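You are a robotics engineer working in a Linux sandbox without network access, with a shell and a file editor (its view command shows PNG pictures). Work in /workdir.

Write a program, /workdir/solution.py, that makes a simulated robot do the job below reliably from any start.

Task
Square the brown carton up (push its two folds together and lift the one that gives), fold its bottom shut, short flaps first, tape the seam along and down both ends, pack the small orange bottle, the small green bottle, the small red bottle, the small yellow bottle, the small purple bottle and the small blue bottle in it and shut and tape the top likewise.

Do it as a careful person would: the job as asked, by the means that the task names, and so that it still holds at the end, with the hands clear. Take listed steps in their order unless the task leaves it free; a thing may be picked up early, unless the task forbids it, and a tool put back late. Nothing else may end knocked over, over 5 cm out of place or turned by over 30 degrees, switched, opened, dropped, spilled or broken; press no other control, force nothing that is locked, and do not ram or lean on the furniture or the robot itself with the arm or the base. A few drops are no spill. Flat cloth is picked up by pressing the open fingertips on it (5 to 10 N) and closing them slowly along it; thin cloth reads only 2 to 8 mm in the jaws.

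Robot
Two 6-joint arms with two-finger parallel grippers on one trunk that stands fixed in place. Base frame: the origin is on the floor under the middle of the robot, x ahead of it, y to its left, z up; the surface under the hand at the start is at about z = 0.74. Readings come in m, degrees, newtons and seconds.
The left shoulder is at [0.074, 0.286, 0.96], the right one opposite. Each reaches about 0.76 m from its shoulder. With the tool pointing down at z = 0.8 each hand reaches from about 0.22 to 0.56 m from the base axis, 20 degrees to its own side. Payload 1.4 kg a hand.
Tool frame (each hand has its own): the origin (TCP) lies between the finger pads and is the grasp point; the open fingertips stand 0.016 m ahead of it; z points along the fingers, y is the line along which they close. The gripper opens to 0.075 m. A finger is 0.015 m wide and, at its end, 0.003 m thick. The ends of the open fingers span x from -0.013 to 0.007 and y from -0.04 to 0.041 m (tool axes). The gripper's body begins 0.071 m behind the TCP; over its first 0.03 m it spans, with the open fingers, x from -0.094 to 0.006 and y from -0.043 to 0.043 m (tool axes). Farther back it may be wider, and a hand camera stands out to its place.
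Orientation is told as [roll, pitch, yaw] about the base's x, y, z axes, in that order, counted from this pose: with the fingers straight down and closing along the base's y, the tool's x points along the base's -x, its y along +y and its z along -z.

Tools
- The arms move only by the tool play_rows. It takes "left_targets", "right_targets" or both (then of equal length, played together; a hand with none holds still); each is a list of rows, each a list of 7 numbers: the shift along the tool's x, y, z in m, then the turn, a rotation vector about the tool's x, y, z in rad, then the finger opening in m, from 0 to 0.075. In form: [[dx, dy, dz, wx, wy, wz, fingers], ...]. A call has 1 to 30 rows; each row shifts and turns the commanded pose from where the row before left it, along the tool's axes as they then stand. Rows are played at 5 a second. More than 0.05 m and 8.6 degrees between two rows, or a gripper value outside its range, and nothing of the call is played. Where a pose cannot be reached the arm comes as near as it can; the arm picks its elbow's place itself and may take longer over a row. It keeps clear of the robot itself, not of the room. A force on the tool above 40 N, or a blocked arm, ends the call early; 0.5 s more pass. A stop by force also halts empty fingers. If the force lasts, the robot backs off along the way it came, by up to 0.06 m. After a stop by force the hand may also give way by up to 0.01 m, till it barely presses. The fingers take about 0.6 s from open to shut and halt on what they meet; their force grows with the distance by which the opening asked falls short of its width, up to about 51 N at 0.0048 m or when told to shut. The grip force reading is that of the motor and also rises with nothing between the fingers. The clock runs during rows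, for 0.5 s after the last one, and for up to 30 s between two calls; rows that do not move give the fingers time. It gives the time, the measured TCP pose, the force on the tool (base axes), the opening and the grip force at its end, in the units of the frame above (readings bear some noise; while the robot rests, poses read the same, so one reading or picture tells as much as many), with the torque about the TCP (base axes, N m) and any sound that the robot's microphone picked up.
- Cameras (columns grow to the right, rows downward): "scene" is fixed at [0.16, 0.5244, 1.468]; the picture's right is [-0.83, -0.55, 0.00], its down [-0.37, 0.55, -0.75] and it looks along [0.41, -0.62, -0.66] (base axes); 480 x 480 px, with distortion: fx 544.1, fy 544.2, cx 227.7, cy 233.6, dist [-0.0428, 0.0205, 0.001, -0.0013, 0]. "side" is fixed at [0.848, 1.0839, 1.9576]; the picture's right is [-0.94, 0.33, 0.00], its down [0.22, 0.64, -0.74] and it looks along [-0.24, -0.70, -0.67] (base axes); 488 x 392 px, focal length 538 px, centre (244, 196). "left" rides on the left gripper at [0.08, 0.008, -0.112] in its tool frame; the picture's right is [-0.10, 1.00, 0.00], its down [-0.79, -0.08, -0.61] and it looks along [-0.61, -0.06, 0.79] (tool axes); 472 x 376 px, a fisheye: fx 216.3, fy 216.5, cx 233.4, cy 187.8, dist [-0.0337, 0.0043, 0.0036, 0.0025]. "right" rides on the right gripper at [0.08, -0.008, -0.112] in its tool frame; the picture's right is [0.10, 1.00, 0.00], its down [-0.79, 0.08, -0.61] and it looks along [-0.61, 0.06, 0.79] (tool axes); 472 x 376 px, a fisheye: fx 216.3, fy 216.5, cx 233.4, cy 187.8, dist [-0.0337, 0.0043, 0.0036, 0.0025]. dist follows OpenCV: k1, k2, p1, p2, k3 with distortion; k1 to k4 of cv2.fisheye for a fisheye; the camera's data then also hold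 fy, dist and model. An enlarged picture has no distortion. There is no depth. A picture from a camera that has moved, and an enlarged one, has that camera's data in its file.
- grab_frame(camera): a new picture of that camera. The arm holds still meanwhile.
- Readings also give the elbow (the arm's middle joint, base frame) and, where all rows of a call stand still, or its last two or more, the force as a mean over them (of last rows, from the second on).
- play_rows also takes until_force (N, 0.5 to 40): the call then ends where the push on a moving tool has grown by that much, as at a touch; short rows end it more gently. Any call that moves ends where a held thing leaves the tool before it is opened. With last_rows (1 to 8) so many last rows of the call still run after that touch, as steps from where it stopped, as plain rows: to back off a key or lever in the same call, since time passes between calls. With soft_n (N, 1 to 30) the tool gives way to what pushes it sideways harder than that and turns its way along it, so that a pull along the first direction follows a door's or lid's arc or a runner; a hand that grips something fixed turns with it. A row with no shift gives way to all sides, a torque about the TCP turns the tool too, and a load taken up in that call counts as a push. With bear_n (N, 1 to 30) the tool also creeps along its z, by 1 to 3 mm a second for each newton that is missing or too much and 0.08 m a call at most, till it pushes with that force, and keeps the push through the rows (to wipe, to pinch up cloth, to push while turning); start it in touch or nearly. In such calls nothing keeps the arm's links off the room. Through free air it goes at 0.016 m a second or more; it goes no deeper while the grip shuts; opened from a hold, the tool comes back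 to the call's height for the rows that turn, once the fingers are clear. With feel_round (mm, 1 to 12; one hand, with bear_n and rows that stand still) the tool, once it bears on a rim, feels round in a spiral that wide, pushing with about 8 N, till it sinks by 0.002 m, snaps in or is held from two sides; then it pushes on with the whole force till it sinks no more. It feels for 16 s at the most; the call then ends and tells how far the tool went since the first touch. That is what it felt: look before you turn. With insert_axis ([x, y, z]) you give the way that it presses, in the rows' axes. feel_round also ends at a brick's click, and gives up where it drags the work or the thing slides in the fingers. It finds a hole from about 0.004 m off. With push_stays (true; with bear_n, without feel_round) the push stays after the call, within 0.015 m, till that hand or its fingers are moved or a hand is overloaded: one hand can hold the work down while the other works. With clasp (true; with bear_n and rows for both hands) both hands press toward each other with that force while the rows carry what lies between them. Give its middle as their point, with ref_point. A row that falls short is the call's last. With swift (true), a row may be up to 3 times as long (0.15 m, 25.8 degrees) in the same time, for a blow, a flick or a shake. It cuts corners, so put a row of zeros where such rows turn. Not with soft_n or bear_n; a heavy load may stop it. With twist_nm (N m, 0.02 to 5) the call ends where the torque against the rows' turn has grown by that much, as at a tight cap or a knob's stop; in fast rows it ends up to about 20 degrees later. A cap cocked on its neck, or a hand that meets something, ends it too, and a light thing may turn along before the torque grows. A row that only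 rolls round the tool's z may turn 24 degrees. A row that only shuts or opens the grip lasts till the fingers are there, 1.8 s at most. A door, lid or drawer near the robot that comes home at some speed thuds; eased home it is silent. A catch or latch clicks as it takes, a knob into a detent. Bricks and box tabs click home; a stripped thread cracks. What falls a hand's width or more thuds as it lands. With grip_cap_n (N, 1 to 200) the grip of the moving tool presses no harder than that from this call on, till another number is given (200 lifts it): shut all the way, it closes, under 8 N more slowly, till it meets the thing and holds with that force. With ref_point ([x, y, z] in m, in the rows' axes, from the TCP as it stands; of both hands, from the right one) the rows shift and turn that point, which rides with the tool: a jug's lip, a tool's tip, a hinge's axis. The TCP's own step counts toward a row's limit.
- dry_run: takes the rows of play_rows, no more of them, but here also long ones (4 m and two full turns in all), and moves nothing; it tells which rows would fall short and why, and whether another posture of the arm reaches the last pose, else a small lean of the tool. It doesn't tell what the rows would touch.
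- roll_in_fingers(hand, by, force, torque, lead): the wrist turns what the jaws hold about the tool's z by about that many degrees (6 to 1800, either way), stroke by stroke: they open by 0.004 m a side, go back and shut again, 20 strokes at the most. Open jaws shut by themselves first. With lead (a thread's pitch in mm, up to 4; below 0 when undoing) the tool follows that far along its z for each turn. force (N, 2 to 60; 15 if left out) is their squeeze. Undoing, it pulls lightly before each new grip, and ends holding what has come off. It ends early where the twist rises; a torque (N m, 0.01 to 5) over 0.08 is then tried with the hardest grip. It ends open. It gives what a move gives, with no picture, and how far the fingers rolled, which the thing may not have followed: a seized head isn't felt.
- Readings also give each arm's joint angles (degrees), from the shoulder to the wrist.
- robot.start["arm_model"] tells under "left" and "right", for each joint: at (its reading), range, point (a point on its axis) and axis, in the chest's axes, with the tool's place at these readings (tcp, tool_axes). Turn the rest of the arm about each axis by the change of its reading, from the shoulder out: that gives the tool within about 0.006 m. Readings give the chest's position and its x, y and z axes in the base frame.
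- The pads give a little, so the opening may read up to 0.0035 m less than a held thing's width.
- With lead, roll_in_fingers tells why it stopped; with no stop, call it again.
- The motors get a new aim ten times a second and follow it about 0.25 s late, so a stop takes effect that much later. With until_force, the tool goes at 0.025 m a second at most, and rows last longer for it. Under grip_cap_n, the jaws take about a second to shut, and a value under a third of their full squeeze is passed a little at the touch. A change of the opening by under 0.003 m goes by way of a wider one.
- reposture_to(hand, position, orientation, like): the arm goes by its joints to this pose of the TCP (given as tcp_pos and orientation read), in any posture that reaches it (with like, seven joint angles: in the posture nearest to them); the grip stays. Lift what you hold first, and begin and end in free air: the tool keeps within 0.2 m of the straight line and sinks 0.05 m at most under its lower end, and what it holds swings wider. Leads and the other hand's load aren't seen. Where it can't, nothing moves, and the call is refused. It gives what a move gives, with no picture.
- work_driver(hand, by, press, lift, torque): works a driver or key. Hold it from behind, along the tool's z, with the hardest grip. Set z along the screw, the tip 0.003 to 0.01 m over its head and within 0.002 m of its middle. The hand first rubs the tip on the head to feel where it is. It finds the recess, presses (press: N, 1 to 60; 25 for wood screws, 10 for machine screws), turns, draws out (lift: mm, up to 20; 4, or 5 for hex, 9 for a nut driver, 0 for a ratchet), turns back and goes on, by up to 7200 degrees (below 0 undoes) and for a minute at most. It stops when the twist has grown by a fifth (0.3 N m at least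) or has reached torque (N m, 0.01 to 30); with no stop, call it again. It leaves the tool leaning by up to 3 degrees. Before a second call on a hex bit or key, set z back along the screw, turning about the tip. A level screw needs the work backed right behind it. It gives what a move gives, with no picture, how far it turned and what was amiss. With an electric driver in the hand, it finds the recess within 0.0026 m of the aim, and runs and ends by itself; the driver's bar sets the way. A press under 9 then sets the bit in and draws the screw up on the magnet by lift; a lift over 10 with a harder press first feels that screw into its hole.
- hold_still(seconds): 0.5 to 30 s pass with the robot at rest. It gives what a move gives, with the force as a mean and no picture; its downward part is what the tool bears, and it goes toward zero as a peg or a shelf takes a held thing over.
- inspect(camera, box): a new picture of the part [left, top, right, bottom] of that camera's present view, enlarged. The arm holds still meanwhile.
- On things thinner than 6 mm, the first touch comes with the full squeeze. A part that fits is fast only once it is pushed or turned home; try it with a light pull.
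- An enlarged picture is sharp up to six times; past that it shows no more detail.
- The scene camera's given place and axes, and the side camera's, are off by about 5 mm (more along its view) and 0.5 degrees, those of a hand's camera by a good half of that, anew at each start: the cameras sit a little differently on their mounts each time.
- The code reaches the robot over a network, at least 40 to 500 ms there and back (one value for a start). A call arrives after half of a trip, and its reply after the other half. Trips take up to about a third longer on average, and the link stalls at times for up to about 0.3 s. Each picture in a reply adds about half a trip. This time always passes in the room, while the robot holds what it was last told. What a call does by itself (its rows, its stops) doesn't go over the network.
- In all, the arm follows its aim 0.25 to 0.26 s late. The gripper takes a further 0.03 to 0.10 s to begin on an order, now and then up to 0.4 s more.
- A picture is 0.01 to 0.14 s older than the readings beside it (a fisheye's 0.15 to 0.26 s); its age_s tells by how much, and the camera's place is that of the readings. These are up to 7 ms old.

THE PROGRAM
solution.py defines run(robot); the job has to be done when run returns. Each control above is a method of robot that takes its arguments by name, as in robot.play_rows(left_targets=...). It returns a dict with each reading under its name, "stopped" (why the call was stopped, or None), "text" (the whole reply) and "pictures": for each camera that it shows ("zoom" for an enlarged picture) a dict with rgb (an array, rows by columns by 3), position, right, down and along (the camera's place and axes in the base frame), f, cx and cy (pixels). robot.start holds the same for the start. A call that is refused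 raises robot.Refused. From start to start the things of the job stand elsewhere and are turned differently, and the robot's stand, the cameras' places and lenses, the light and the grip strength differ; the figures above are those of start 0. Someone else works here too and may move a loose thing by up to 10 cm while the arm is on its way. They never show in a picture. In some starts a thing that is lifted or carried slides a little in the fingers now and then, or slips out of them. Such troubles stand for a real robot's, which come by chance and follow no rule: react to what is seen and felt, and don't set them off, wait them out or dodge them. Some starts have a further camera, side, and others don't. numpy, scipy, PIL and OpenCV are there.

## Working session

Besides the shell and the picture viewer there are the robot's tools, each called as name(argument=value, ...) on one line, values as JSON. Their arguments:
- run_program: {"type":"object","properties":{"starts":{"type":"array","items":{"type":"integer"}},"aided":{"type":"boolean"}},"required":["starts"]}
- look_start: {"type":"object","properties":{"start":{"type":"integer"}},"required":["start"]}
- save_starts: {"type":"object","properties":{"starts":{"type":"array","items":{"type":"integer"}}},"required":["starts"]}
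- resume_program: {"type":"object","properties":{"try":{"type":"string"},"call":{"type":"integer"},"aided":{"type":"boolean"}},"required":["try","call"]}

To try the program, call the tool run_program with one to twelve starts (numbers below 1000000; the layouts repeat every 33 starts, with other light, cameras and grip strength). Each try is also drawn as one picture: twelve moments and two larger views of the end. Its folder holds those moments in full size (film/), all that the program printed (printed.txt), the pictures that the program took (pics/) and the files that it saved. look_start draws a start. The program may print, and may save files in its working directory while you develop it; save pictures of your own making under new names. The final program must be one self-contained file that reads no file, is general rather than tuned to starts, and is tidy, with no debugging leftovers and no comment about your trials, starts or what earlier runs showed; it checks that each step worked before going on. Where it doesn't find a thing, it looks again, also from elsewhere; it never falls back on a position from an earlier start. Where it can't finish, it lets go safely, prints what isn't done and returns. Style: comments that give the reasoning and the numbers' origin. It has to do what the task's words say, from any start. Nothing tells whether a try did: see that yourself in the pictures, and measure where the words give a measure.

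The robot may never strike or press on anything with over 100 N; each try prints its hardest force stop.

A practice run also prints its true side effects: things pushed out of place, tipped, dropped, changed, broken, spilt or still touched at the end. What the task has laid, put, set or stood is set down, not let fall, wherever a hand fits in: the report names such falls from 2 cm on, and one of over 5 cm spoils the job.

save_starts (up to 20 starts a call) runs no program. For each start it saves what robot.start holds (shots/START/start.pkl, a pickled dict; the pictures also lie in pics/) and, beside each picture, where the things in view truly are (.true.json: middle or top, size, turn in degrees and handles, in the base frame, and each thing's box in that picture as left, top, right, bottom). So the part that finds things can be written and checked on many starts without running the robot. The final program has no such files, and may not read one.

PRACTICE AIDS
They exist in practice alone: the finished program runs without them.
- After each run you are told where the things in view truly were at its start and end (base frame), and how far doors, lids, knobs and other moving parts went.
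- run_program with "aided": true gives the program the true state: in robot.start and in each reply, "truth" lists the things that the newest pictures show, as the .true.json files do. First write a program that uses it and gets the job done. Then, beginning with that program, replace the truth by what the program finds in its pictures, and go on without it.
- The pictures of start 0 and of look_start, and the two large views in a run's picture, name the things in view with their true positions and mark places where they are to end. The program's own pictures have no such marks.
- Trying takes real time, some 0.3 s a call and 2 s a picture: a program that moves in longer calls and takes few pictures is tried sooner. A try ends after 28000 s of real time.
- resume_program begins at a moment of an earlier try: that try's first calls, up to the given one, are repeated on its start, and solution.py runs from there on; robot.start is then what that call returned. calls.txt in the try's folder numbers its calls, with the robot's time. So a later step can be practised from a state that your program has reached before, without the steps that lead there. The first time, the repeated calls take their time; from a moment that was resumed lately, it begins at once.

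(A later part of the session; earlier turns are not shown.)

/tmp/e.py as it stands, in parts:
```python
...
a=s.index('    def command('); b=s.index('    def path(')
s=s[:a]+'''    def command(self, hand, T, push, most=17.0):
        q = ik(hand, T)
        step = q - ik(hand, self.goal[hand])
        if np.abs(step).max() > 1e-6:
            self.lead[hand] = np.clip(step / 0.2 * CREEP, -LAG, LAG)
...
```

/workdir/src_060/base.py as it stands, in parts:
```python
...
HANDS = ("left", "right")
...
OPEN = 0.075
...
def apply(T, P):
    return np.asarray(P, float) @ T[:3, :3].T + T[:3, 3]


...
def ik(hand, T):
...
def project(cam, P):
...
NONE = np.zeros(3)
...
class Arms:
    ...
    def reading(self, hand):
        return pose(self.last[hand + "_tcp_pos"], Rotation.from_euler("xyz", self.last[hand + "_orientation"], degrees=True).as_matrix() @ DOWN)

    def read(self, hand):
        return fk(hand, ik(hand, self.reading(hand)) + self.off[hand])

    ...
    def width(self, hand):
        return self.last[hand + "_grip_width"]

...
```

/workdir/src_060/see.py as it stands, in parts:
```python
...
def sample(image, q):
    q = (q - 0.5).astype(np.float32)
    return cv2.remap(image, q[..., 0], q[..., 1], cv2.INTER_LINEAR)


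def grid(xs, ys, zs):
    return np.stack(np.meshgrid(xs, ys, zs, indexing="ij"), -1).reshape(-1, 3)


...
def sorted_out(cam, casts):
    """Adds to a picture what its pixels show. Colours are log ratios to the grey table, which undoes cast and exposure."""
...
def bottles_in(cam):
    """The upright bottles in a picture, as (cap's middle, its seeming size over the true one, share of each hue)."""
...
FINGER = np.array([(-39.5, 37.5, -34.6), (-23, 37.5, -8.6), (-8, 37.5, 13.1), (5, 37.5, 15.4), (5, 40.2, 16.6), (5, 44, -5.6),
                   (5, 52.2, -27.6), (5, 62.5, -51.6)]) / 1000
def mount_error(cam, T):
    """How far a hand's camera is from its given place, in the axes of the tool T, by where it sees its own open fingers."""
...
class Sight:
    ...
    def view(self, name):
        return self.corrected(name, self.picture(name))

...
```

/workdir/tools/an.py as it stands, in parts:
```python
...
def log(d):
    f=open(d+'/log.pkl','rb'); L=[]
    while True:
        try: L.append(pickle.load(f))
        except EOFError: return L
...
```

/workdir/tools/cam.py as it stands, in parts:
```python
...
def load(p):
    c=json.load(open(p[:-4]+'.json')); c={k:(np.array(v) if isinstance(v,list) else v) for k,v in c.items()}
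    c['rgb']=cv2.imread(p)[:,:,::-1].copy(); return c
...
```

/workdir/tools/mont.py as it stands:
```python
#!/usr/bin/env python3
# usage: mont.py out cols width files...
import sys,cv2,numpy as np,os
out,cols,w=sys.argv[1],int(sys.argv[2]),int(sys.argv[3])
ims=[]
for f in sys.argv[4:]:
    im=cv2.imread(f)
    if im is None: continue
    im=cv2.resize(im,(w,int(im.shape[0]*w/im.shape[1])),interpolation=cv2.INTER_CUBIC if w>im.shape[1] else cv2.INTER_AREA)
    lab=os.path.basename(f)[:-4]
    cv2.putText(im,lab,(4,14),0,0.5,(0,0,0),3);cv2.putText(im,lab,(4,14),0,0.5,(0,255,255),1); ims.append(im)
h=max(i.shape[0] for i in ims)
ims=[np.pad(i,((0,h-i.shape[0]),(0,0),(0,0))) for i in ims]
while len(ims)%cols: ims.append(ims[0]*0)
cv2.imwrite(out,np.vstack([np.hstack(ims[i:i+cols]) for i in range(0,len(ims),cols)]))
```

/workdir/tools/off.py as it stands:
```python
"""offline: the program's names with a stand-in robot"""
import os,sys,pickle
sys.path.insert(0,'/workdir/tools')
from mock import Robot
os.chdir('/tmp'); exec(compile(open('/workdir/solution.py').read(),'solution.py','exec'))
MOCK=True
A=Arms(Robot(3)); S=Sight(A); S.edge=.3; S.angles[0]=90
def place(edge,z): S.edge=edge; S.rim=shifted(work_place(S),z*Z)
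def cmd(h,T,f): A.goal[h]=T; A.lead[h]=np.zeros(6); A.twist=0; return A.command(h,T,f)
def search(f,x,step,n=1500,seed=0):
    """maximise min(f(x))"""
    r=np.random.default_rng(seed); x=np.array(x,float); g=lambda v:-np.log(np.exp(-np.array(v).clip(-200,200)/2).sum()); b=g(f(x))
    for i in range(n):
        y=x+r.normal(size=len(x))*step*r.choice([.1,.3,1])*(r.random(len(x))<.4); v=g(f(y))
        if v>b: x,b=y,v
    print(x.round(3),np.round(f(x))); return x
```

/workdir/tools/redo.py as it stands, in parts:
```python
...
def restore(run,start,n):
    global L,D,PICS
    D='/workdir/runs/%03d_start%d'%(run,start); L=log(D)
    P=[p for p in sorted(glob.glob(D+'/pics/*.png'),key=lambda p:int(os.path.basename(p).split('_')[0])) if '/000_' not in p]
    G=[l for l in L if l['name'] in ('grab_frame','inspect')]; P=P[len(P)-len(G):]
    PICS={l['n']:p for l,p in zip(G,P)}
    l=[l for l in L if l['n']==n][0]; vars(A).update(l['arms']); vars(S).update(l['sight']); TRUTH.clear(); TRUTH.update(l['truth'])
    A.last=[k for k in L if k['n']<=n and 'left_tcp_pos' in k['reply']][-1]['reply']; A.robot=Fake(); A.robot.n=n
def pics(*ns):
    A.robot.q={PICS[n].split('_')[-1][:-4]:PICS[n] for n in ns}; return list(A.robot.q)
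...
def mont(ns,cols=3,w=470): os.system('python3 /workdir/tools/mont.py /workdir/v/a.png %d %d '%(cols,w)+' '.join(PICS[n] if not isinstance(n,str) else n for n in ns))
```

run_program(starts=[1044,1043,1051,1030], aided=true)

```text
start 1044: the program ran to its end; ended at 436 s after 236 calls; force stops 0; side effects: order red is still touched; order green is still touched; order purple is still touched; picture: runs/061_start1044/film.png
truly, at the start (base frame, m): brown carton middle [0.488, 0.151, 0.742], turned -53.0 degrees; small orange bottle middle [0.653, -0.285, 0.793], turned -25.0 degrees; brown carton inside top [0.443, 0.117, 0.798], turned -53.0 degrees; small green bottle middle [0.452, -0.165, 0.793], turned 65.0 degrees; small red bottle middle [0.479, -0.082, 0.793], turned -73.0 degrees; small yellow bottle middle [0.616, -0.207, 0.793], turned -141.0 degrees; small purple bottle middle [0.426, -0.284, 0.793], turned -119.0 degrees; small blue bottle middle [0.542, -0.178, 0.793], turned 133.0 degrees; brown carton left bottom flap middle [0.403, 0.119, 0.748], turned to 0.0 degrees (shut 90.0, open 0.0); brown carton front bottom flap middle [0.415, 0.097, 0.742], turned to 0.0 degrees (shut 90.0, open 0.0); brown carton left wall middle [0.473, 0.171, 0.748], turned to 2.0 degrees (shut 90.0, open 0.0); brown carton back bottom flap middle [0.481, 0.009, 0.749], turned to 0.0 degrees (shut 90.0, open 0.0); brown carton back wall middle [0.554, 0.063, 0.749], turned to 178.0 degrees (shut 90.0, open 0.0); brown carton left top flap middle [0.543, 0.223, 0.748], turned to 0.0 degrees (shut 90.0, open 0.0); brown carton front top flap middle [0.561, 0.205, 0.742], turned to 0.0 degrees (shut 90.0, open 0.0); brown carton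 back top flap middle [0.627, 0.117, 0.749], turned to 0.0 degrees (shut 90.0, open 0.0)
truly, at the end (base frame, m): brown carton middle [0.488, 0.151, 0.742], turned -53.0 degrees; small orange bottle middle [0.653, -0.285, 0.793], turned -25.0 degrees; brown carton inside top [0.443, 0.117, 0.798], turned -53.0 degrees; small green bottle middle [0.572, -0.267, 0.794], turned -11.0 degrees; small red bottle middle [0.471, -0.238, 0.795], turned 163.0 degrees; small yellow bottle middle [0.616, -0.207, 0.793], turned -141.0 degrees; small purple bottle middle [0.421, -0.276, 0.794], turned -110.0 degrees; small blue bottle middle [0.51, -0.414, 0.793], turned -74.0 degrees; brown carton left wall middle [0.473, 0.171, 0.748], turned to 2.0 degrees (shut 90.0, open 0.0); brown carton left bottom flap middle [0.403, 0.119, 0.748], turned to 0.0 degrees (shut 90.0, open 0.0); brown carton left top flap middle [0.543, 0.223, 0.748], turned to 0.0 degrees (shut 90.0, open 0.0); brown carton front bottom flap middle [0.415, 0.097, 0.742], turned to 0.0 degrees (shut 90.0, open 0.0); brown carton front top flap middle [0.561, 0.205, 0.742], turned to 0.0 degrees (shut 90.0, open 0.0); brown carton back wall middle [0.554, 0.063, 0.749], turned to 178.0 degrees (shut 90.0, open 0.0); brown carton back bottom flap middle [0.481, 0.009, 0.749], turned to 0.0 degrees (shut 90.0, open 0.0); brown carton back top flap middle [0.627, 0.117, 0.749], turned to 0.0 degrees (shut 90.0, open 0.0)
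truly, parts that move: brown carton left bottom flap turns from 90 (shut) to 0 (open) degrees: 0 at the start, 0 to 0 on the way, 0 at the end; brown carton front bottom flap turns from 90 (shut) to 0 (open) degrees: 0 at the start, 0 to 0 on the way, 0 at the end; brown carton left wall turns from 90 (shut) to 0 (open) degrees: 2 at the start, 2 to 2 on the way, 2 at the end; brown carton back bottom flap turns from 90 (shut) to 0 (open) degrees: 0 at the start, 0 to 0 on the way, 0 at the end; brown carton back wall turns from 90 (shut) to 0 (open) degrees: 178 at the start, 178 to 178 on the way, 178 at the end; brown carton left top flap turns from 90 (shut) to 0 (open) degrees: 0 at the start, 0 to 0 on the way, 0 at the end; brown carton front top flap turns from 90 (shut) to 0 (open) degrees: 0 at the start, 0 to 0 on the way, 0 at the end; brown carton back top flap turns from 90 (shut) to 0 (open) degrees: 0 at the start, 0 to 0 on the way, 0 at the end

start 1043: the program ran to its end; ended at 423 s after 221 calls; force stops 0; side effects: none; picture: runs/061_start1043/film.png
truly, at the start (base frame, m): brown carton middle [0.483, 0.171, 0.742], turned -53.0 degrees; small orange bottle middle [0.457, -0.311, 0.793], turned -27.0 degrees; brown carton inside top [0.438, 0.136, 0.798], turned -53.0 degrees; small green bottle middle [0.488, -0.21, 0.793], turned 100.0 degrees; small red bottle middle [0.537, -0.085, 0.793], turned 12.0 degrees; small yellow bottle middle [0.651, -0.164, 0.793], turned 178.0 degrees; small purple bottle middle [0.384, -0.172, 0.793], turned 128.0 degrees; small blue bottle middle [0.669, -0.036, 0.793], turned -130.0 degrees; brown carton left bottom flap middle [0.399, 0.138, 0.748], turned to 0.0 degrees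 (shut 90.0, open 0.0); brown carton front bottom flap middle [0.411, 0.116, 0.742], turned to 0.0 degrees (shut 90.0, open 0.0); brown carton left wall middle [0.468, 0.191, 0.748], turned to 2.0 degrees (shut 90.0, open 0.0); brown carton back bottom flap middle [0.478, 0.028, 0.749], turned to 0.0 degrees (shut 90.0, open 0.0); brown carton back wall middle [0.55, 0.083, 0.749], turned to 178.0 degrees (shut 90.0, open 0.0); brown carton left top flap middle [0.537, 0.243, 0.748], turned to 0.0 degrees (shut 90.0, open 0.0); brown carton front top flap middle [0.556, 0.226, 0.742], turned to 0.0 degrees (shut 90.0, open 0.0); brown carton back top flap middle [0.622, 0.138, 0.749], turned to 0.0 degrees (shut 90.0, open 0.0)
truly, at the end (base frame, m): brown carton middle [0.483, 0.171, 0.745], turned -53.0 degrees; small orange bottle middle [0.566, -0.399, 0.793], turned 129.0 degrees; brown carton inside top [0.44, 0.135, 0.801], turned -53.0 degrees; small green bottle middle [0.638, -0.352, 0.793], turned 88.0 degrees; small red bottle middle [0.543, 0.04, 0.803], turned 11.0 degrees; small yellow bottle middle [0.651, -0.164, 0.793], turned 178.0 degrees; small purple bottle middle [0.384, -0.172, 0.793], turned 128.0 degrees; small blue bottle middle [0.669, -0.036, 0.793], turned -130.0 degrees; folded blue t-shirt middle [0.445, 0.665, 0.771], turned -179.0 degrees; folded white t-shirt middle [0.451, 0.66, 0.75], turned 179.0 degrees
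truly, parts that move: brown carton left bottom flap turns from 90 (shut) to 0 (open) degrees: 0 at the start, 0 to 0 on the way, 0 at the end; brown carton front bottom flap turns from 90 (shut) to 0 (open) degrees: 0 at the start, 0 to 0 on the way, 0 at the end; brown carton left wall turns from 90 (shut) to 0 (open) degrees: 2 at the start, 2 to 2 on the way, 2 at the end; brown carton back bottom flap turns from 90 (shut) to 0 (open) degrees: 0 at the start, 0 to 0 on the way, 0 at the end; brown carton back wall turns from 90 (shut) to 0 (open) degrees: 178 at the start, 178 to 178 on the way, 178 at the end; brown carton left top flap turns from 90 (shut) to 0 (open) degrees: 0 at the start, 0 to 0 on the way, 0 at the end; brown carton front top flap turns from 90 (shut) to 0 (open) degrees: 0 at the start, 0 to 0 on the way, -0 at the end; brown carton back top flap turns from 90 (shut) to 0 (open) degrees: 0 at the start, 0 to 0 on the way, 0 at the end

start 1051: the program ran to its end; ended at 241 s after 141 calls; force stops 0; side effects: none; picture: runs/061_start1051/film.png
truly, at the start (base frame, m): brown carton middle [0.488, 0.019, 0.742], turned -84.0 degrees; small orange bottle middle [0.544, -0.207, 0.793], turned 27.0 degrees; brown carton inside top [0.431, 0.013, 0.798], turned -84.0 degrees; small green bottle middle [0.431, -0.323, 0.793], turned -149.0 degrees; small red bottle middle [0.681, -0.133, 0.793], turned 50.0 degrees; small yellow bottle middle [0.652, -0.261, 0.793], turned -170.0 degrees; small purple bottle middle [0.513, -0.343, 0.793], turned 136.0 degrees; small blue bottle middle [0.365, -0.227, 0.793], turned -38.0 degrees; brown carton left bottom flap middle [0.399, 0.035, 0.748], turned to 0.0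 degrees (shut 90.0, open 0.0); brown carton front bottom flap middle [0.397, 0.009, 0.742], turned to 0.0 degrees (shut 90.0, open 0.0); brown carton back bottom flap middle [0.409, -0.1, 0.749], turned to 0.0 degrees (shut 90.0, open 0.0); brown carton left wall middle [0.485, 0.044, 0.748], turned to 2.0 degrees (shut 90.0, open 0.0); brown carton back wall middle [0.499, -0.091, 0.749], turned to 178.0 degrees (shut 90.0, open 0.0); brown carton left top flap middle [0.572, 0.052, 0.748], turned to 0.0 degrees (shut 90.0, open 0.0); brown carton front top flap middle [0.578, 0.028, 0.742], turned to 0.0 degrees (shut 90.0, open 0.0); brown carton back top flap middle [0.589, -0.082, 0.749], turned to 0.0 degrees (shut 90.0, open 0.0)
truly, at the end (base frame, m): brown carton middle [0.488, 0.019, 0.742], turned -84.0 degrees; small orange bottle middle [0.544, -0.207, 0.793], turned 27.0 degrees; brown carton inside top [0.431, 0.013, 0.798], turned -84.0 degrees; small green bottle middle [0.626, 0.196, 0.761], turned -107.0 degrees; small red bottle middle [0.681, -0.133, 0.793], turned 50.0 degrees; small yellow bottle middle [0.652, -0.261, 0.793], turned -170.0 degrees; small purple bottle middle [0.515, -0.346, 0.793], turned 134.0 degrees; small blue bottle middle [0.364, -0.227, 0.793], turned -38.0 degrees; brown carton left top flap middle [0.572, 0.052, 0.747], turned to 0.4 degrees (shut 90.0, open 0.0); brown carton front top flap middle [0.578, 0.028, 0.742], turned to 0.1 degrees (shut 90.0, open 0.0); brown carton left wall middle [0.485, 0.044, 0.748], turned to 2.0 degrees (shut 90.0, open 0.0); brown carton back top flap middle [0.589, -0.082, 0.749], turned to 0.0 degrees (shut 90.0, open 0.0); brown carton back wall middle [0.499, -0.091, 0.749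], turned to 178.0 degrees (shut 90.0, open 0.0); brown carton left bottom flap middle [0.399, 0.035, 0.748], turned to 0.0 degrees (shut 90.0, open 0.0); brown carton front bottom flap middle [0.397, 0.009, 0.742], turned to 0.0 degrees (shut 90.0, open 0.0); blue tape gun middle [0.524, 0.272, 0.769], turned 1.0 degrees
truly, parts that move: brown carton left bottom flap turns from 90 (shut) to 0 (open) degrees: 0 at the start, 0 to 0 on the way, 0 at the end; brown carton front bottom flap turns from 90 (shut) to 0 (open) degrees: 0 at the start, 0 to 0 on the way, 0 at the end; brown carton back bottom flap turns from 90 (shut) to 0 (open) degrees: 0 at the start, 0 to 0 on the way, 0 at the end; brown carton left wall turns from 90 (shut) to 0 (open) degrees: 2 at the start, 2 to 2 on the way, 2 at the end; brown carton back wall turns from 90 (shut) to 0 (open) degrees: 178 at the start, 178 to 178 on the way, 178 at the end; brown carton left top flap turns from 90 (shut) to 0 (open) degrees: 0 at the start, 0 to 0.4 on the way, 0.4 at the end; brown carton front top flap turns from 90 (shut) to 0 (open) degrees: 0 at the start, 0 to 0.1 on the way, 0.1 at the end; brown carton back top flap turns from 90 (shut) to 0 (open) degrees: 0 at the start, 0 to 0 on the way, 0 at the end

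start 1030: the program ran to its end; ended at 144 s after 78 calls; force stops 0; side effects: none; picture: runs/061_start1030/film.png
truly, at the start (base frame, m): brown carton middle [0.516, 0.222, 0.742], turned -89.0 degrees; small orange bottle middle [0.537, -0.028, 0.793], turned -47.0 degrees; brown carton inside top [0.46, 0.221, 0.798], turned -89.0 degrees; small green bottle middle [0.524, -0.229, 0.793], turned -102.0 degrees; small red bottle middle [0.485, -0.144, 0.793], turned -139.0 degrees; small yellow bottle middle [0.625, -0.043, 0.793], turned 105.0 degrees; small purple bottle middle [0.587, -0.113, 0.793], turned 99.0 degrees; small blue bottle middle [0.728, -0.116, 0.793], turned 96.0 degrees; brown carton back bottom flap middle [0.428, 0.11, 0.749], turned to 0.0 degrees (shut 90.0, open 0.0); brown carton front bottom flap middle [0.425, 0.22, 0.742], turned to 0.0 degrees (shut 90.0, open 0.0); brown carton left bottom flap middle [0.429, 0.245, 0.748], turned to 0.0 degrees (shut 90.0, open 0.0); brown carton back wall middle [0.519, 0.112, 0.749], turned to 178.0 degrees (shut 90.0, open 0.0); brown carton left wall middle [0.516, 0.247, 0.748], turned to 2.0 degrees (shut 90.0, open 0.0); brown carton back top flap middle [0.61, 0.114, 0.749], turned to 0.0 degrees (shut 90.0, open 0.0); brown carton front top flap middle [0.607, 0.224, 0.742], turned to 0.0 degrees (shut 90.0, open 0.0); brown carton left top flap middle [0.602, 0.249, 0.748], turned to 0.0 degrees (shut 90.0, open 0.0)
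truly, at the end (base frame, m): brown carton middle [0.516, 0.222, 0.742], turned -89.0 degrees; small orange bottle middle [0.702, -0.278, 0.793], turned -68.0 degrees; brown carton inside top [0.46, 0.221, 0.798], turned -89.0 degrees; small green bottle middle [0.658, -0.441, 0.793], turned -120.0 degrees; small red bottle middle [0.485, -0.144, 0.793], turned -139.0 degrees; small yellow bottle middle [0.625, -0.043, 0.793], turned 105.0 degrees; small purple bottle middle [0.635, -0.103, 0.793], turned 138.0 degrees; small blue bottle middle [0.728, -0.116, 0.793], turned 96.0 degrees; brown carton left bottom flap middle [0.429, 0.245, 0.748], turned to 0.0 degrees (shut 90.0, open 0.0); brown carton front bottom flap middle [0.425, 0.22, 0.742], turned to 0.0 degrees (shut 90.0, open 0.0); brown carton left wall middle [0.516, 0.247, 0.748], turned to 2.0 degrees (shut 90.0, open 0.0); brown carton back bottom flap middle [0.428, 0.11, 0.749], turned to 0.0 degrees (shut 90.0, open 0.0); brown carton left top flap middle [0.602, 0.249, 0.748], turned to 0.0 degrees (shut 90.0, open 0.0); brown carton back wall middle [0.519, 0.112, 0.749], turned to 178.0 degrees (shut 90.0, open 0.0); brown carton front top flap middle [0.607, 0.224, 0.742], turned to 0.0 degrees (shut 90.0, open 0.0); brown carton right bottom flap middle [0.432, 0.085, 0.744], turned to -0.0 degrees (shut 90.0, open 0.0)
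truly, parts that move: brown carton back bottom flap turns from 90 (shut) to 0 (open) degrees: 0 at the start, 0 to 0 on the way, 0 at the end; brown carton front bottom flap turns from 90 (shut) to 0 (open) degrees: 0 at the start, 0 to 0 on the way, 0 at the end; brown carton left bottom flap turns from 90 (shut) to 0 (open) degrees: 0 at the start, 0 to 0 on the way, 0 at the end; brown carton back wall turns from 90 (shut) to 0 (open) degrees: 178 at the start, 178 to 178 on the way, 178 at the end; brown carton left wall turns from 90 (shut) to 0 (open) degrees: 2 at the start, 2 to 2 on the way, 2 at the end; brown carton back top flap turns from 90 (shut) to 0 (open) degrees: 0 at the start, 0 to 0 on the way, 0 at the end; brown carton front top flap turns from 90 (shut) to 0 (open) degrees: 0 at the start, 0 to 0 on the way, 0 at the end; brown carton left top flap turns from 90 (shut) to 0 (open) degrees: 0 at the start, 0 to 0 on the way, 0 at the end
```

```bash
cd /workdir; for s in 1044 1043 1051 1030; do echo "--- $s"; tools/o 61 $s '0topple' 130 | grep -v '^ spot#\|refind\|anchored\|^end\| look#' | sed 's/ | C.*//' | uniq | head -48; done
```

```text
--- 1044
== 0topple @20 t=33
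gripped green #25 | r e(3 0 1; 0 0 0) F(-.7 -1.0 -.2) w31.7
 lying green [ .615 -.089] 146 .36 [.61 -.088 .761]
 raise green [ 45 180 0] .019 [ 28. 73. 43. 38. 128. 53.]
 lying green [ .619 -.071] 148 .66 [.61 -.088 .761]
gripped green #69 | r e(-4 -2 -5; 0 1 0) F(.2 .7 2.1) w41.6
 spot [ .626 -.084 .769] [ .551 -.27 .74 ] .017 [-15. 61. 77. 41. 45. 92.]
down #76 | r e(-4 -2 -9; -2 1 0) F(-.9 .8 -.1) w41.3
== 0topple @82 t=138
gripped red #88 | r e(2 0 1; 0 0 0) F(-1.7 -.1 -.2) w31.4
 lying red [ .634 -.074] 120 .45 [.632 -.075 .761]
 raise red [ 45 180 -26] .014 [ 29. 71. 51. 31. 134. 89.]
 lying red [ .629 -.068] 117 .95 [.632 -.075 .761]
gripped red #116 | r e(4 1 3; 0 0 0) F(-2.4 -.3 1.1) w40.9
 spot [ .632 -.084 .764] [ .491 -.42 .74 ] -.008 [ 5. 54. 92. 35. 135. -89.]
 tight travel right 25 [array([ 30. 19. 185. 66.]) array([-12. 18. 407. 112.])]
!! 120 stopped in row 10 (right hand): the arm was blocked; the commanded pose is now the measured one [] [.188 .0421]
Trouble: the arm was blocked.
down #137 | r e(-4 -3 1; -1 1 0) F(-.7 .7 4.5) w40.9
 lying red [ .642 -.076] 125 .56 [.637 -.077 .761]
 raise red [ 45 180 -26] .014 [ 28. 69. 55. 24. 131. 81.]
 lying red [ .634 -.082] 116 .92 [.637 -.077 .761]
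gripped red #178 | r e(4 2 0; 0 -1 0) F(-3.4 -1.2 -.1) w41.6
 spot [ .638 -.098 .767] [ .461 -.24 .74 ] .003 [ 31. 48. 104. 31. 135. -86.]
down #184 | r e(-3 2 -6; 2 1 0) F(-.5 -1.3 .2) w41.6
== 0topple @191 t=341
gripped blue #198 | r e(1 0 0; 0 0 0) F(-2.5 -1.1 .1) w31.7
 lying blue [ .612 -.073] 136 .56 [.614 -.074 .761]
 raise blue [ 45 180 -14] .018 [ 29. 66. 58. 27. 129. 68.]
 lying blue [ .614 -.073] 144 .74 [.614 -.074 .761]
gripped blue #227 | r e(-2 -1 -5; 0 0 0) F(1.8 .6 .3) w41.9
 spot [ .625 -.083 .775] [ .491 -.42 .74 ] -.005 [ 4. 53. 92. 34. 135. -91.]
down #231 | r e(-0 1 -8; 1 1 0) F(-2.5 -1.3 2.2) w41.9
--- 1043
== 0topple @28 t=50
gripped orange #34 | r e(2 1 2; 0 0 0) F(-1.1 -.1 .1) w31.9
 lying orange [ .645 -.376] 120 .46 [.628 -.385 .761]
 raise orange [ 45 180 0] .019 [ -1. 70. 51. 32. 127. 50.]
 lying orange [ .651 -.394] 118 .71 [.628 -.385 .761]
gripped orange #67 | r e(2 -5 3; 0 -1 0) F(-2.6 1.3 3.9) w41.5
 spot [ .655 -.413 .76 ] [ .576 -.405 .74 ] .019 [ 6. 68. 62. 48. 135. -94.]
down #74 | r e(1 3 -5; 1 0 0) F(-1.5 .6 -.2) w41.5
== 0topple @81 t=144
gripped green #87 | r e(1 1 0; 0 0 0) F(-1.2 -.3 -1.0) w31.7
== 0topple @101 t=190
gripped red #106 | r e(3 2 1; 0 0 0) F(-1.9 -.6 -.5) w31.7
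 lying red [.569 .086] 61 .19 [.543 .04 .803]
Trouble: the red bottle is not to be seen.
 lying red [.539 .012] -98 .2 [.543 .04 .803]
Trouble: the red bottle is not to be seen.
 lying red [.541 .01 ] -99 .18 [.543 .04 .803]
Trouble: the red bottle is not to be seen.
 lying red [.539 .011] -100 .18 [.543 .04 .803]
Trouble: the red bottle is not to be seen.
GAVE UP
--- 1051
== 0topple @36 t=56
 lying green [ .471 -.303] 59 .69 [.479 -.292 .761]
 raise green [ -5 0 -26] .001 [ 9. 33. 120. 3. 102. -54.]
 lying green [ .479 -.304] 57 .76 [.479 -.292 .761]
 spot [ .45 -.302 .888] [ .444 -.285 .74 ] -.007 [ -1. 26. 132. 2. 72. -120.]
gripped green #91 | r e(1 0 0; 0 0 0) F(-1.6 .6 .1) w40.7
 limit right [ -1. 21. 131. 8. 72. -120.]
 limit right [ -1. 23. 132. 5. 72. -120.]
down #96 | r e(14 8 29; 6 -2 -4) F(-2.1 -3.0 29.7) w40.7
 limit right [ -3. 11. 126. 23. 72. -122.]
 raise green [ 36 180 14] .018 [ 12. 43. 99. 38. 128. 67.]
 lying green [ .473 -.25 ] 118 .89 [.486 -.259 .761]
 raise green [ 36 180 -14] .017 [ 13. 33. 119. 4. 121. 73.]
 lying green [ .475 -.251] 116 .86 [.486 -.259 .761]
gripped green #112 | r e(2 0 1; 0 0 0) F(-2.2 -.4 .7) w41.4
 spot [ .479 -.263 .773] [ .339 -.405 .74 ] .012 [ 7. 57. 98. 62. 133. -41.]
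down #118 | r e(4 0 6; 0 0 0) F(-1.1 1.7 5.3) w41.4
gripped green #132 | r e(1 0 1; 0 0 0) F(-1.0 -.1 .3) w29.6
!! 138 stopped in row 10 (right hand): the held thing left the tool; the commanded pose is now the measured one [] [.1421 .0741]
CRASH Traceback (most recent call last):
 File "solution.py" line 2196 in run
 if 990 <= STARTNO < 1980: return topple(A S)
 ~~~~~~^^^^^^
 File "solution.py" line 2207 in topple
 A.move('right' [T U]); A.fingers('right' .06); A.carry('right'); A.robot.hold_still(seconds=2); rest(A 'right')
 ~~~~~~^^^^^^^^^^^^^^^^^
 File "solution.py" line 467 in move
 return self.play({hand: self.path(hand goals **how)})
 ~~~~~~~~~^^^^^^^^^^^^^^^^^^^^^^^^^^^^^^^^^^^^^^^
 File "solution.py" line 396 in play
 raise Trouble(stop.split("): ")[-1].split(";")[0])
<run_path>.Trouble: the held thing left the tool

--- 1030
== 0topple @26 t=42
gripped green #31 | r e(2 0 0; 0 0 0) F(-.8 -.1 -.5) w31.7
== 0topple @40 t=71
gripped orange #50 | r e(-2 -1 -1; 0 0 0) F(-2.7 -.4 -.7) w31.7
== 0topple @59 t=106
gripped purple #65 | r e(1 0 1; 0 0 0) F(.4 .3 2.4) w31.7
```

```bash
cd /workdir; tools/o 61 1051 . 150 | head -32; cat > /tmp/a.py <<'E'
exec(open('/workdir/tools/redo.py').read())
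print=builtins.print
L=log('/workdir/runs/061_start1051'); last=None
for l in L[:70]:
    g=l['truth'].get('small green bottle'); 
    if g and g['centre']!=last: print(l['n'],l['name'],g['centre'],g.get('tilt'),l['reply'].get('right_tcp_pos'),l['reply'].get('time_s')); last=g['centre']
for l in L[35:60]: print(l['n'],l['name'],l['reply'].get('right_tcp_pos'),l['reply'].get('right_grip_width'),l['reply'].get('time_s'))
E
python3 /tmp/a.py
```

```text
== 0survey @1 t=1
 anchored left 3 [. .] None
 anchored right 6 [. .] None
 refind None .96 .96
 refind None .96 .66
 refind None .96 .96
 refind None .96 .68
 look#13 sr q0.96 K(.426 -.054 .745; -84) 2 0 0 0 0 err(-5 -13 0; 0) [-.7 1.4 .6 -.1 .8 . ]
 look#17 slr q0.96 K(.427 -.052 .745; -85) 2 0 0 0 0 err(-3 -11 0; -1) [ .2 -1.1 -.5 -.5 -1.5 2.4] [-.6 1.8 .4 -.3 .7 .7]
 gun [ .004 -.01 . ] -1
 spot#19 right b(-6 -8; .99) g(-10 -5; 1.02) p(-11 -7; 1.02) o(5 -13; .92)
 spot#20 scene g(-7 -9; 1.04) o(-6 -9; 1.07) b(-6 -8; 1.04)
 spot#22 right b(-8 -13; 1.01) g(-10 -14; 1.02) p(-10 -14; 1.01)
 spot#23 scene p(-7 -9; 1.07) g(-7 -9; 1.04) o(-6 -10; 1.05) b(-7 -8; 1.05)
 spot#25 right b(-11 -10; 1.01) g(-13 -10; 1.01) p(-14 -11; 1.01) o(-10 -13; .99) y(-11 -14; 1.00)
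 spot#26 scene p(-7 -9; 1.06) g(-7 -9; 1.05) o(-7 -11; 1.04) b(-6 -8; 1.04)
 spot#28 right p(-16 -3; 1.03) o(-6 -9; .99) y(-15 -9; 1.02)
 spot#29 scene g(-7 -9; 1.05) o(-6 -9; 1.06) b(-7 -8; 1.05)
 spot#31 right b(-4 -9; 1.00) g(-6 -8; 1.02) p(-6 -9; 1.02)
 spot#32 scene p(-7 -9; 1.07) o(-6 -9; 1.07) b(-7 -8; 1.05)
 lying red [ .672 -.148] -171 .21 [.681 -.133 .793]
 raise red [ 45 180 26] .014 [ 22. 72. 52. 12. 117. -10.]
 spot#34 right y(-25 -6; .99) r(-23 -15; .99)
 spot#35 right y(-25 -6; .99) r(-23 -15; .99)
== 0topple @36 t=56
 spot#38 right b(-19 -13; 1.00) g(-21 -11; 1.00) p(-20 -12; 1.00) o(14 -5; .95)
 spot#46 right b(-18 -11; 1.01) g(-22 -10; 1.01) p(-16 -12; .99) o(15 -6; .93)
 spot#54 right b(-20 -12; 1.00) g(-21 -9; 1.00) p(-13 -11; .98) o(22 0; .94)
 spot#61 right b(-18 -13; 1.01) g(-21 -13; 1.01) p(-18 -14; 1.00) o(17 -7; .93)
 spot#69 right b(-20 -11; 1.00) p(-21 -10; .99) o(16 2; .94)
 spot#70 right b(-20 -11; 1.00) p(-21 -10; .99) o(19 3; .94)
 spot#71 scene p(-7 -9; 1.07) o(-6 -10; 1.05) b(-6 -8; 1.04)
1 hold_still [0.431, -0.323, 0.793] 0 [0.2728, -0.2851, 0.9887] 1.1
42 play_rows [0.438, -0.332, 0.795] 7 [0.4113, -0.3292, 0.8593] 68.5
43 play_rows [0.432, -0.334, 0.793] 0 [0.4116, -0.3293, 0.8594] 69.8
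50 play_rows [0.439, -0.331, 0.795] 5 [0.4121, -0.3388, 0.8615] 80.8
51 play_rows [0.434, -0.333, 0.793] 0 [0.414, -0.3386, 0.8625] 82.1
57 play_rows [0.443, -0.356, 0.793] 0 [0.4153, -0.3379, 0.859] 91.5
65 play_rows [0.447, -0.353, 0.795] 6 [0.424, -0.3625, 0.8613] 103.8
66 play_rows [0.48, -0.292, 0.761] 90 [0.4241, -0.3628, 0.8615] 105.0
67 play_rows [0.479, -0.292, 0.761] 90 [0.39, -0.3612, 0.9163] 106.9
36 hold_still [0.6352, -0.1242, 0.9116] 0.0599 56.5
37 play_rows [0.3909, -0.3225, 0.9101] 0.0699 62.6
38 grab_frame None None None
39 play_rows [0.3857, -0.3289, 0.8824] 0.0699 64.5
40 play_rows [0.3866, -0.3271, 0.8851] 0.0699 65.3
41 play_rows [0.4087, -0.3286, 0.8587] 0.0699 67.2
42 play_rows [0.4113, -0.3292, 0.8593] 0.0 68.5
43 play_rows [0.4116, -0.3293, 0.8594] 0.0651 69.8
44 play_rows [0.3763, -0.3266, 0.9136] 0.0651 71.7
45 play_rows [0.354, -0.3239, 0.9339] 0.0699 74.5
46 grab_frame None None None
47 play_rows [0.3874, -0.3367, 0.8849] 0.0699 76.8
48 play_rows [0.3875, -0.3369, 0.8866] 0.0699 77.6
49 play_rows [0.4101, -0.3381, 0.8619] 0.0699 79.5
50 play_rows [0.4121, -0.3388, 0.8615] 0.0 80.8
51 play_rows [0.414, -0.3386, 0.8625] 0.0651 82.1
52 play_rows [0.3772, -0.3368, 0.9158] 0.0651 84.0
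53 play_rows [0.3774, -0.3366, 0.9108] 0.0699 86.4
54 grab_frame None None None
55 play_rows [0.3891, -0.3343, 0.8832] 0.0699 88.3
56 play_rows [0.4138, -0.3375, 0.859] 0.0699 90.1
57 play_rows [0.4153, -0.3379, 0.859] 0.0 91.5
58 play_rows [0.4163, -0.3378, 0.8597] 0.0651 92.7
59 play_rows [0.3799, -0.3336, 0.9135] 0.0651 94.6
60 play_rows [0.3585, -0.3309, 0.9346] 0.0703 97.3
```

```bash
cd /workdir; cat > /tmp/a.py <<'E'
exec(open('/workdir/tools/redo.py').read())
print=builtins.print
restore(61,1051,38)
print(A.off,{h:(np.array(m)*1000).round(1) for h,m in S.mounts.items()},S.scene_off)
print(A.read('right')[:3,3],A.reading('right')[:3,3])
pics(38); cam=S.view('right')
for p,size,sh in bottles_in(cam): print(p,size,sh.round(2))
for n in (41,42,132):
    l=[l for l in L if l['n']==n][0]; vars(A).update(l['arms']); A.last=l['reply']; print(n,A.read('right')[:3,3],A.reading('right')[:3,3],A.goal['right'][:3,3],ik('right',A.goal['right']).round(),l['truth']['small green bottle']['centre'],A.off['right'])
mont([38,D+'/L013_right.png',D+'/L017_right.png',D+'/L017_scene.png'],2,560)
E
python3 /tmp/a.py
```

```text
{'left': array([ 0.2113, -1.0524, -0.5178, -0.5147, -1.518 ,  2.3549]), 'right': array([-0.5865,  1.761 ,  0.4383, -0.2832,  0.748 ,  0.6907])} {'left': array([[ 0. ,  0. ,  0. ],
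       [-0.2,  2. , -0.7],
       [-0.2,  2. , -0.7],
       [-0.4,  2. , -0.1],
       [-0.4,  2. , -0.1]]), 'right': array([[  0. ,   0. ,   0. ],
       [  2.7,  -2.7, -11. ],
       [  2.7,  -2.7, -11. ],
       [  3.3,  -3. , -11.4],
       [  3.3,  -3. , -11.4],
       [  3.1,  -2.8, -11.7],
       [  3.1,  -2.8, -11.7]])} [-0.1234  0.2746  0.1752 -0.0559 -0.1881 -0.3389]
[ 0.3874 -0.3273  0.8985] [ 0.3909 -0.3225  0.9101]
[ 0.3462 -0.2395  0.84  ] 1.0018710385295555 [0.   0.   0.   0.   0.05 0.55]
[ 0.4099 -0.3343  0.84  ] 1.0018989800333735 [0.   0.86 0.   0.   0.01 0.  ]
[ 0.493  -0.3554  0.8382] 0.9954384837695034 [0.   0.16 0.   0.   0.47 0.  ]
[ 0.5577 -0.212   0.824 ] 0.951091032583226 [1.05 0.   0.03 0.27 0.   0.  ]
[ 0.71   -0.1306  0.8247] 0.952995724694312 [0.   0.   0.77 0.   0.   0.  ]
41 [ 0.4032 -0.3333  0.8468] [ 0.4087 -0.3286  0.8587] [ 0.4041 -0.3338  0.8469] [ -6.   3. 141.  -4.  89.  -1.] [0.431, -0.323, 0.793] [-0.5865  1.761   0.4383 -0.2832  0.748   0.6907]
42 [ 0.4058 -0.3339  0.8473] [ 0.4113 -0.3292  0.8593] [ 0.4041 -0.3338  0.8469] [ -6.   3. 141.  -4.  89.  -1.] [0.438, -0.332, 0.795] [-0.5865  1.761   0.4383 -0.2832  0.748   0.6907]
132 [ 0.3252 -0.4221  0.8477] [ 0.3316 -0.4206  0.8583] [ 0.3246 -0.4223  0.8471] [-33.  -7. 150.   2.  70. -26.] [0.353, -0.412, 0.795] [-0.5865  1.761   0.4383 -0.2832  0.748   0.6907]
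```

View /workdir/v/a.png

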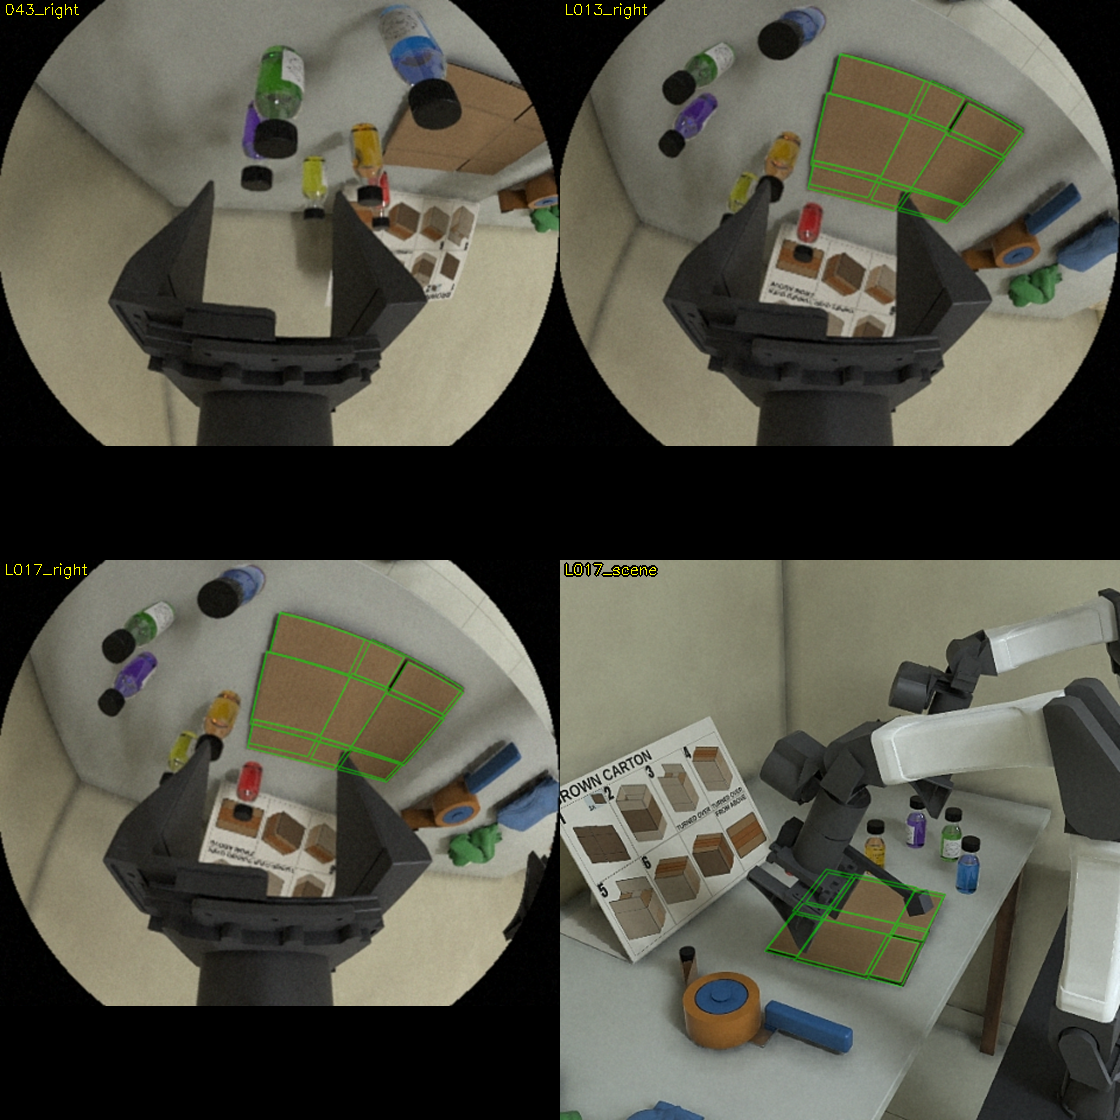

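```bash
cd /workdir; cat > /tmp/a.py <<'E'
exec(open('/workdir/tools/redo.py').read())
print=builtins.print
restore(61,1051,13)
cam=sorted_out(load(PICS[13]),[]); T=A.reading('right'); print(A.width('right'),{k:cam[k] for k in ('f','fy','cx','cy','dist')},(cam['position']-T[:3,3])@T[:3,:3])
e=mount_error(cam,T); print(e)
im=cv2.resize(cv2.convertScaleAbs(cam['rgb'][:,:,::-1],alpha=1.6),None,fx=4,fy=4,interpolation=cv2.INTER_CUBIC)
for d,col in ((e,(0,255,0)),(NONE,(0,0,255))):
  for line in (FINGER,FINGER*(1,-1,1)):
    P=np.vstack([np.linspace(a,b,6) for a,b in zip(line,line[1:])])
    cv2.polylines(im,[np.int32(project(cam,apply(T,P-d))*4)],False,col,1)
cv2.imwrite('/workdir/v/a.png',im[560:1100,300:1560])
import glob,pickle
R=[]
for d in sorted(glob.glob('/workdir/runs/0[56][0-9]_start*/marks.pkl')):
    if int(d.split('/')[-2][:3])<55: continue
    m=pickle.load(open(d,'rb'))[-1]['sight']['mounts']
    R+=[np.median(m[h],axis=0)*1000 for h in HANDS]
R=np.unique(np.round(R),axis=0); print(len(R),R.mean(0),R.std(0),np.sort(R[:,2]))
E
python3 /tmp/a.py
```

```text
0.0751 {'f': 216.3, 'fy': 216.5, 'cx': 233.4, 'cy': 187.8, 'dist': array([-0.0337,  0.0043,  0.0036,  0.0025])} [ 0.0795 -0.008  -0.111 ]
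[ 0.0033 -0.003  -0.0114]
94 [ 0.0213 -0.2447  0.1809] [2.3967 2.0457 3.6465] [-11.  -7.  -5.  -5.  -5.  -5.  -5.  -5.  -5.  -5.  -4.  -4.  -4.  -4.  -4.  -4.  -3.  -3.  -3.  -3.  -3.  -3.  -3.  -2.  -2.  -2.  -2.  -2.  -2.  -2.  -2.  -2.  -2.  -2.  -1.  -1.  -1.  -1.  -1.
  -1.  -1.  -0.  -0.   0.  -0.   0.  -0.  -0.  -0.  -0.   0.   1.   1.   1.   1.   1.   1.   1.   2.   2.   2.   2.   2.   2.   2.   2.   3.   3.   3.   3.   3.   3.   3.   3.   3.   3.   4.   4.
   4.   4.   4.   4.   4.   5.   5.   5.   5.   6.   6.   7.   7.   7.   7.   8.]
```

View /workdir/v/a.png

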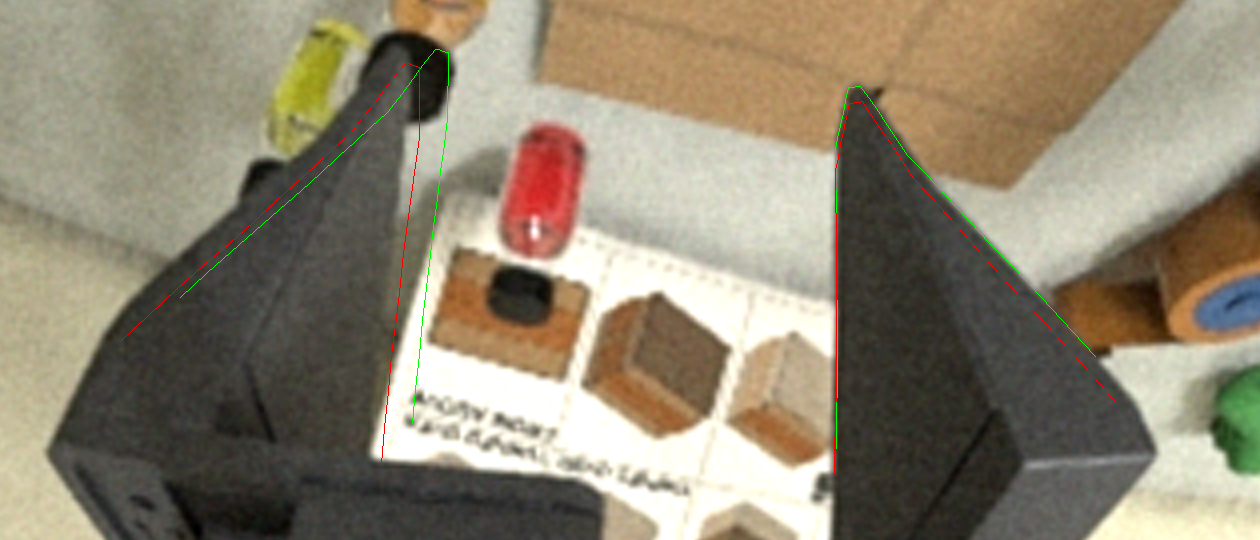

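```bash
cd /workdir; cat > /tmp/a.py <<'E'
exec(open('/workdir/tools/redo.py').read())
print=builtins.print
def me2(cam, T):
    P, ahead = (np.array([a + (s + more) * (b - a) for line in (FINGER, FINGER[::-1] * (1, -1, 1)) for a, b in zip(line, line[1:])
                          for s in (0.2, 0.5, 0.8)]) for more in (0, 0.01))
    normal = (project(cam, apply(T, ahead)) - project(cam, apply(T, P)))[:, ::-1] * (1, -1)
    w=np.linalg.norm(normal, axis=1); normal /= w[:,None]; w=np.sqrt(w); w/=w.sum()
    best = NONE; light=cam['light'].clip(-1.0,0)
    for step, pixels in ((0.002, 2.5), (0.0007, 1.5), (0.00025, 1)):
        tried = best + step * grid(*np.outer((1, 1, 2), np.arange(-5, 6))) @ np.array([cam[k] for k in ("right", "down", "along")])
        q = project(cam, apply(T, P) - tried[:, None])
        s=np.tanh(2 * (sample(cam['light'], q + pixels * normal) - sample(cam['light'], q - pixels * normal)))@w
        best = tried[s.argmax()]
    return best @ T[:3, :3]
for run,st in ((61,1051),(61,1044),(60,15),(60,21),(60,32),(60,7),(60,20),(60,28)):
    restore(run,st,13); out={h:[] for h in HANDS}; seen=set()
    for n,p in PICS.items():
        h=p.split('_')[-1][:-4]
        if h not in HANDS: continue
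        A.last=[k for k in L if k['n']<=n and 'left_tcp_pos' in k['reply']][-1]['reply']; T=A.reading(h); key=tuple(T[:3,3].round(2))
        if A.width(h)<OPEN-.0006 or key in seen: continue
        seen.add(key); cam=sorted_out(load(p),[]); out[h].append(np.r_[mount_error(cam,T),me2(cam,T)]*1000)
    for h in HANDS:
        o=np.array(out[h]); m=np.median(o,axis=0); print(st,h,len(o),m.round(1),'maxdev',np.abs(o-m).max(0).round(1),'first',(o[0]-m).round(1))
E
python3 /tmp/a.py
```

```text
1051 left 2 [-0.2  1.9 -0.3 -0.2  2.  -0.6] maxdev [0.  0.1 0.3 0.1 0.  0.1] first [-0.   0.1 -0.3 -0.1 -0.  -0.1]
1051 right 5 [-4.2  1.7  2.6 -4.4  1.7  2.9] maxdev [ 7.   4.5 13.6  0.9  0.3  1.3] first [  7.   -4.5 -13.6  -0.2   0.    0.8]
1044 left 3 [-2.1 -1.5  3.9 -2.  -1.5  3.9] maxdev [0.2 0.4 0.5 0.3 0.5 1.1] first [0.2 0.3 0.3 0.  0.3 0.6]
1044 right 13 [-3.2 -0.8  6.6 -3.2 -0.8  6.6] maxdev [0.9 0.4 3.2 0.8 0.4 2.8] first [ 0.2 -0.1  0.   0.2 -0.1  0. ]
15 left 20 [ 0.2 -2.1  6.3  0.1 -2.1  5.7] maxdev [ 3.8  3.  15.6  3.8  3.  16.2] first [ 0.4  1.2 -1.6  0.3  1.1 -1.1]
15 right 13 [ 1.1 -3.3 -0.9  0.9 -3.2 -0.3] maxdev [ 1.4  0.9  3.5  8.9  5.3 13.2] first [-0.3 -0.8  1.2 -0.2 -0.9  0.6]
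21 left 20 [ 5.7  2.6 -4.6  5.8  2.6 -4.6] maxdev [19.7  8.6 20.5 19.2  8.8 20.2] first [-0.5  0.2  0.1 -0.5  0.2 -0.1]
21 right 22 [ 1.5 -0.3 -6.2  1.7 -0.2 -6.1] maxdev [ 1.3  1.4  2.  10.1  4.3 15.6] first [ 0.6  0.1 -0.7  0.4  0.  -0.8]
32 left 24 [1.1 2.3 2.  1.2 2.3 2. ] maxdev [10.3  5.3 23.  10.1  3.4 14.6] first [-1.  -0.3 -0.3 -1.2 -0.5  0.2]
32 right 23 [ 0.9 -0.1 -2.9  1.  -0.1 -2.9] maxdev [1.  1.1 2.3 1.  1.3 1.9] first [0.  0.  0.1 0.  0.  0. ]
7 left 31 [ 1.6 -1.1  1.6  1.6 -1.2  1.6] maxdev [ 5.2  5.4 23.6  5.2  2.5 17.1] first [ 0.6  1.4 -1.7  0.6  1.4 -1.7]
7 right 23 [-1.8  0.1 -3.4 -1.8  0.1 -3.3] maxdev [10.6  6.8 18.4 10.6  6.9 18.4] first [-0.  -0.4 -0.1  0.1 -0.4 -0.7]
20 left 19 [ 1.  -3.2  1.3  1.  -3.3  1.4] maxdev [ 4.2  4.9 23.4  3.6  4.7 23.3] first [ 1.  -0.6 -1.5  1.  -0.6 -1.5]
20 right 15 [ 0.1 -1.8 -2.3  0.3 -1.8 -2.9] maxdev [ 8.9  4.9 16.6  9.3  5.2 17. ] first [-1.   0.3  0.5 -1.2  0.3  1. ]
28 left 22 [-2.3 -1.1  1.6 -2.3 -1.   1.2] maxdev [ 2.   4.3 20.3  1.9  4.3 20.6] first [-0.3  1.5 -1.1 -0.3  1.5 -0.8]
28 right 20 [-2.1  1.2 -0.4 -2.2  1.3  0.2] maxdev [ 0.8  1.3  2.3 11.1  6.9 19.9] first [-0.2 -0.1  2.3 -0.1 -0.2  1.8]
```

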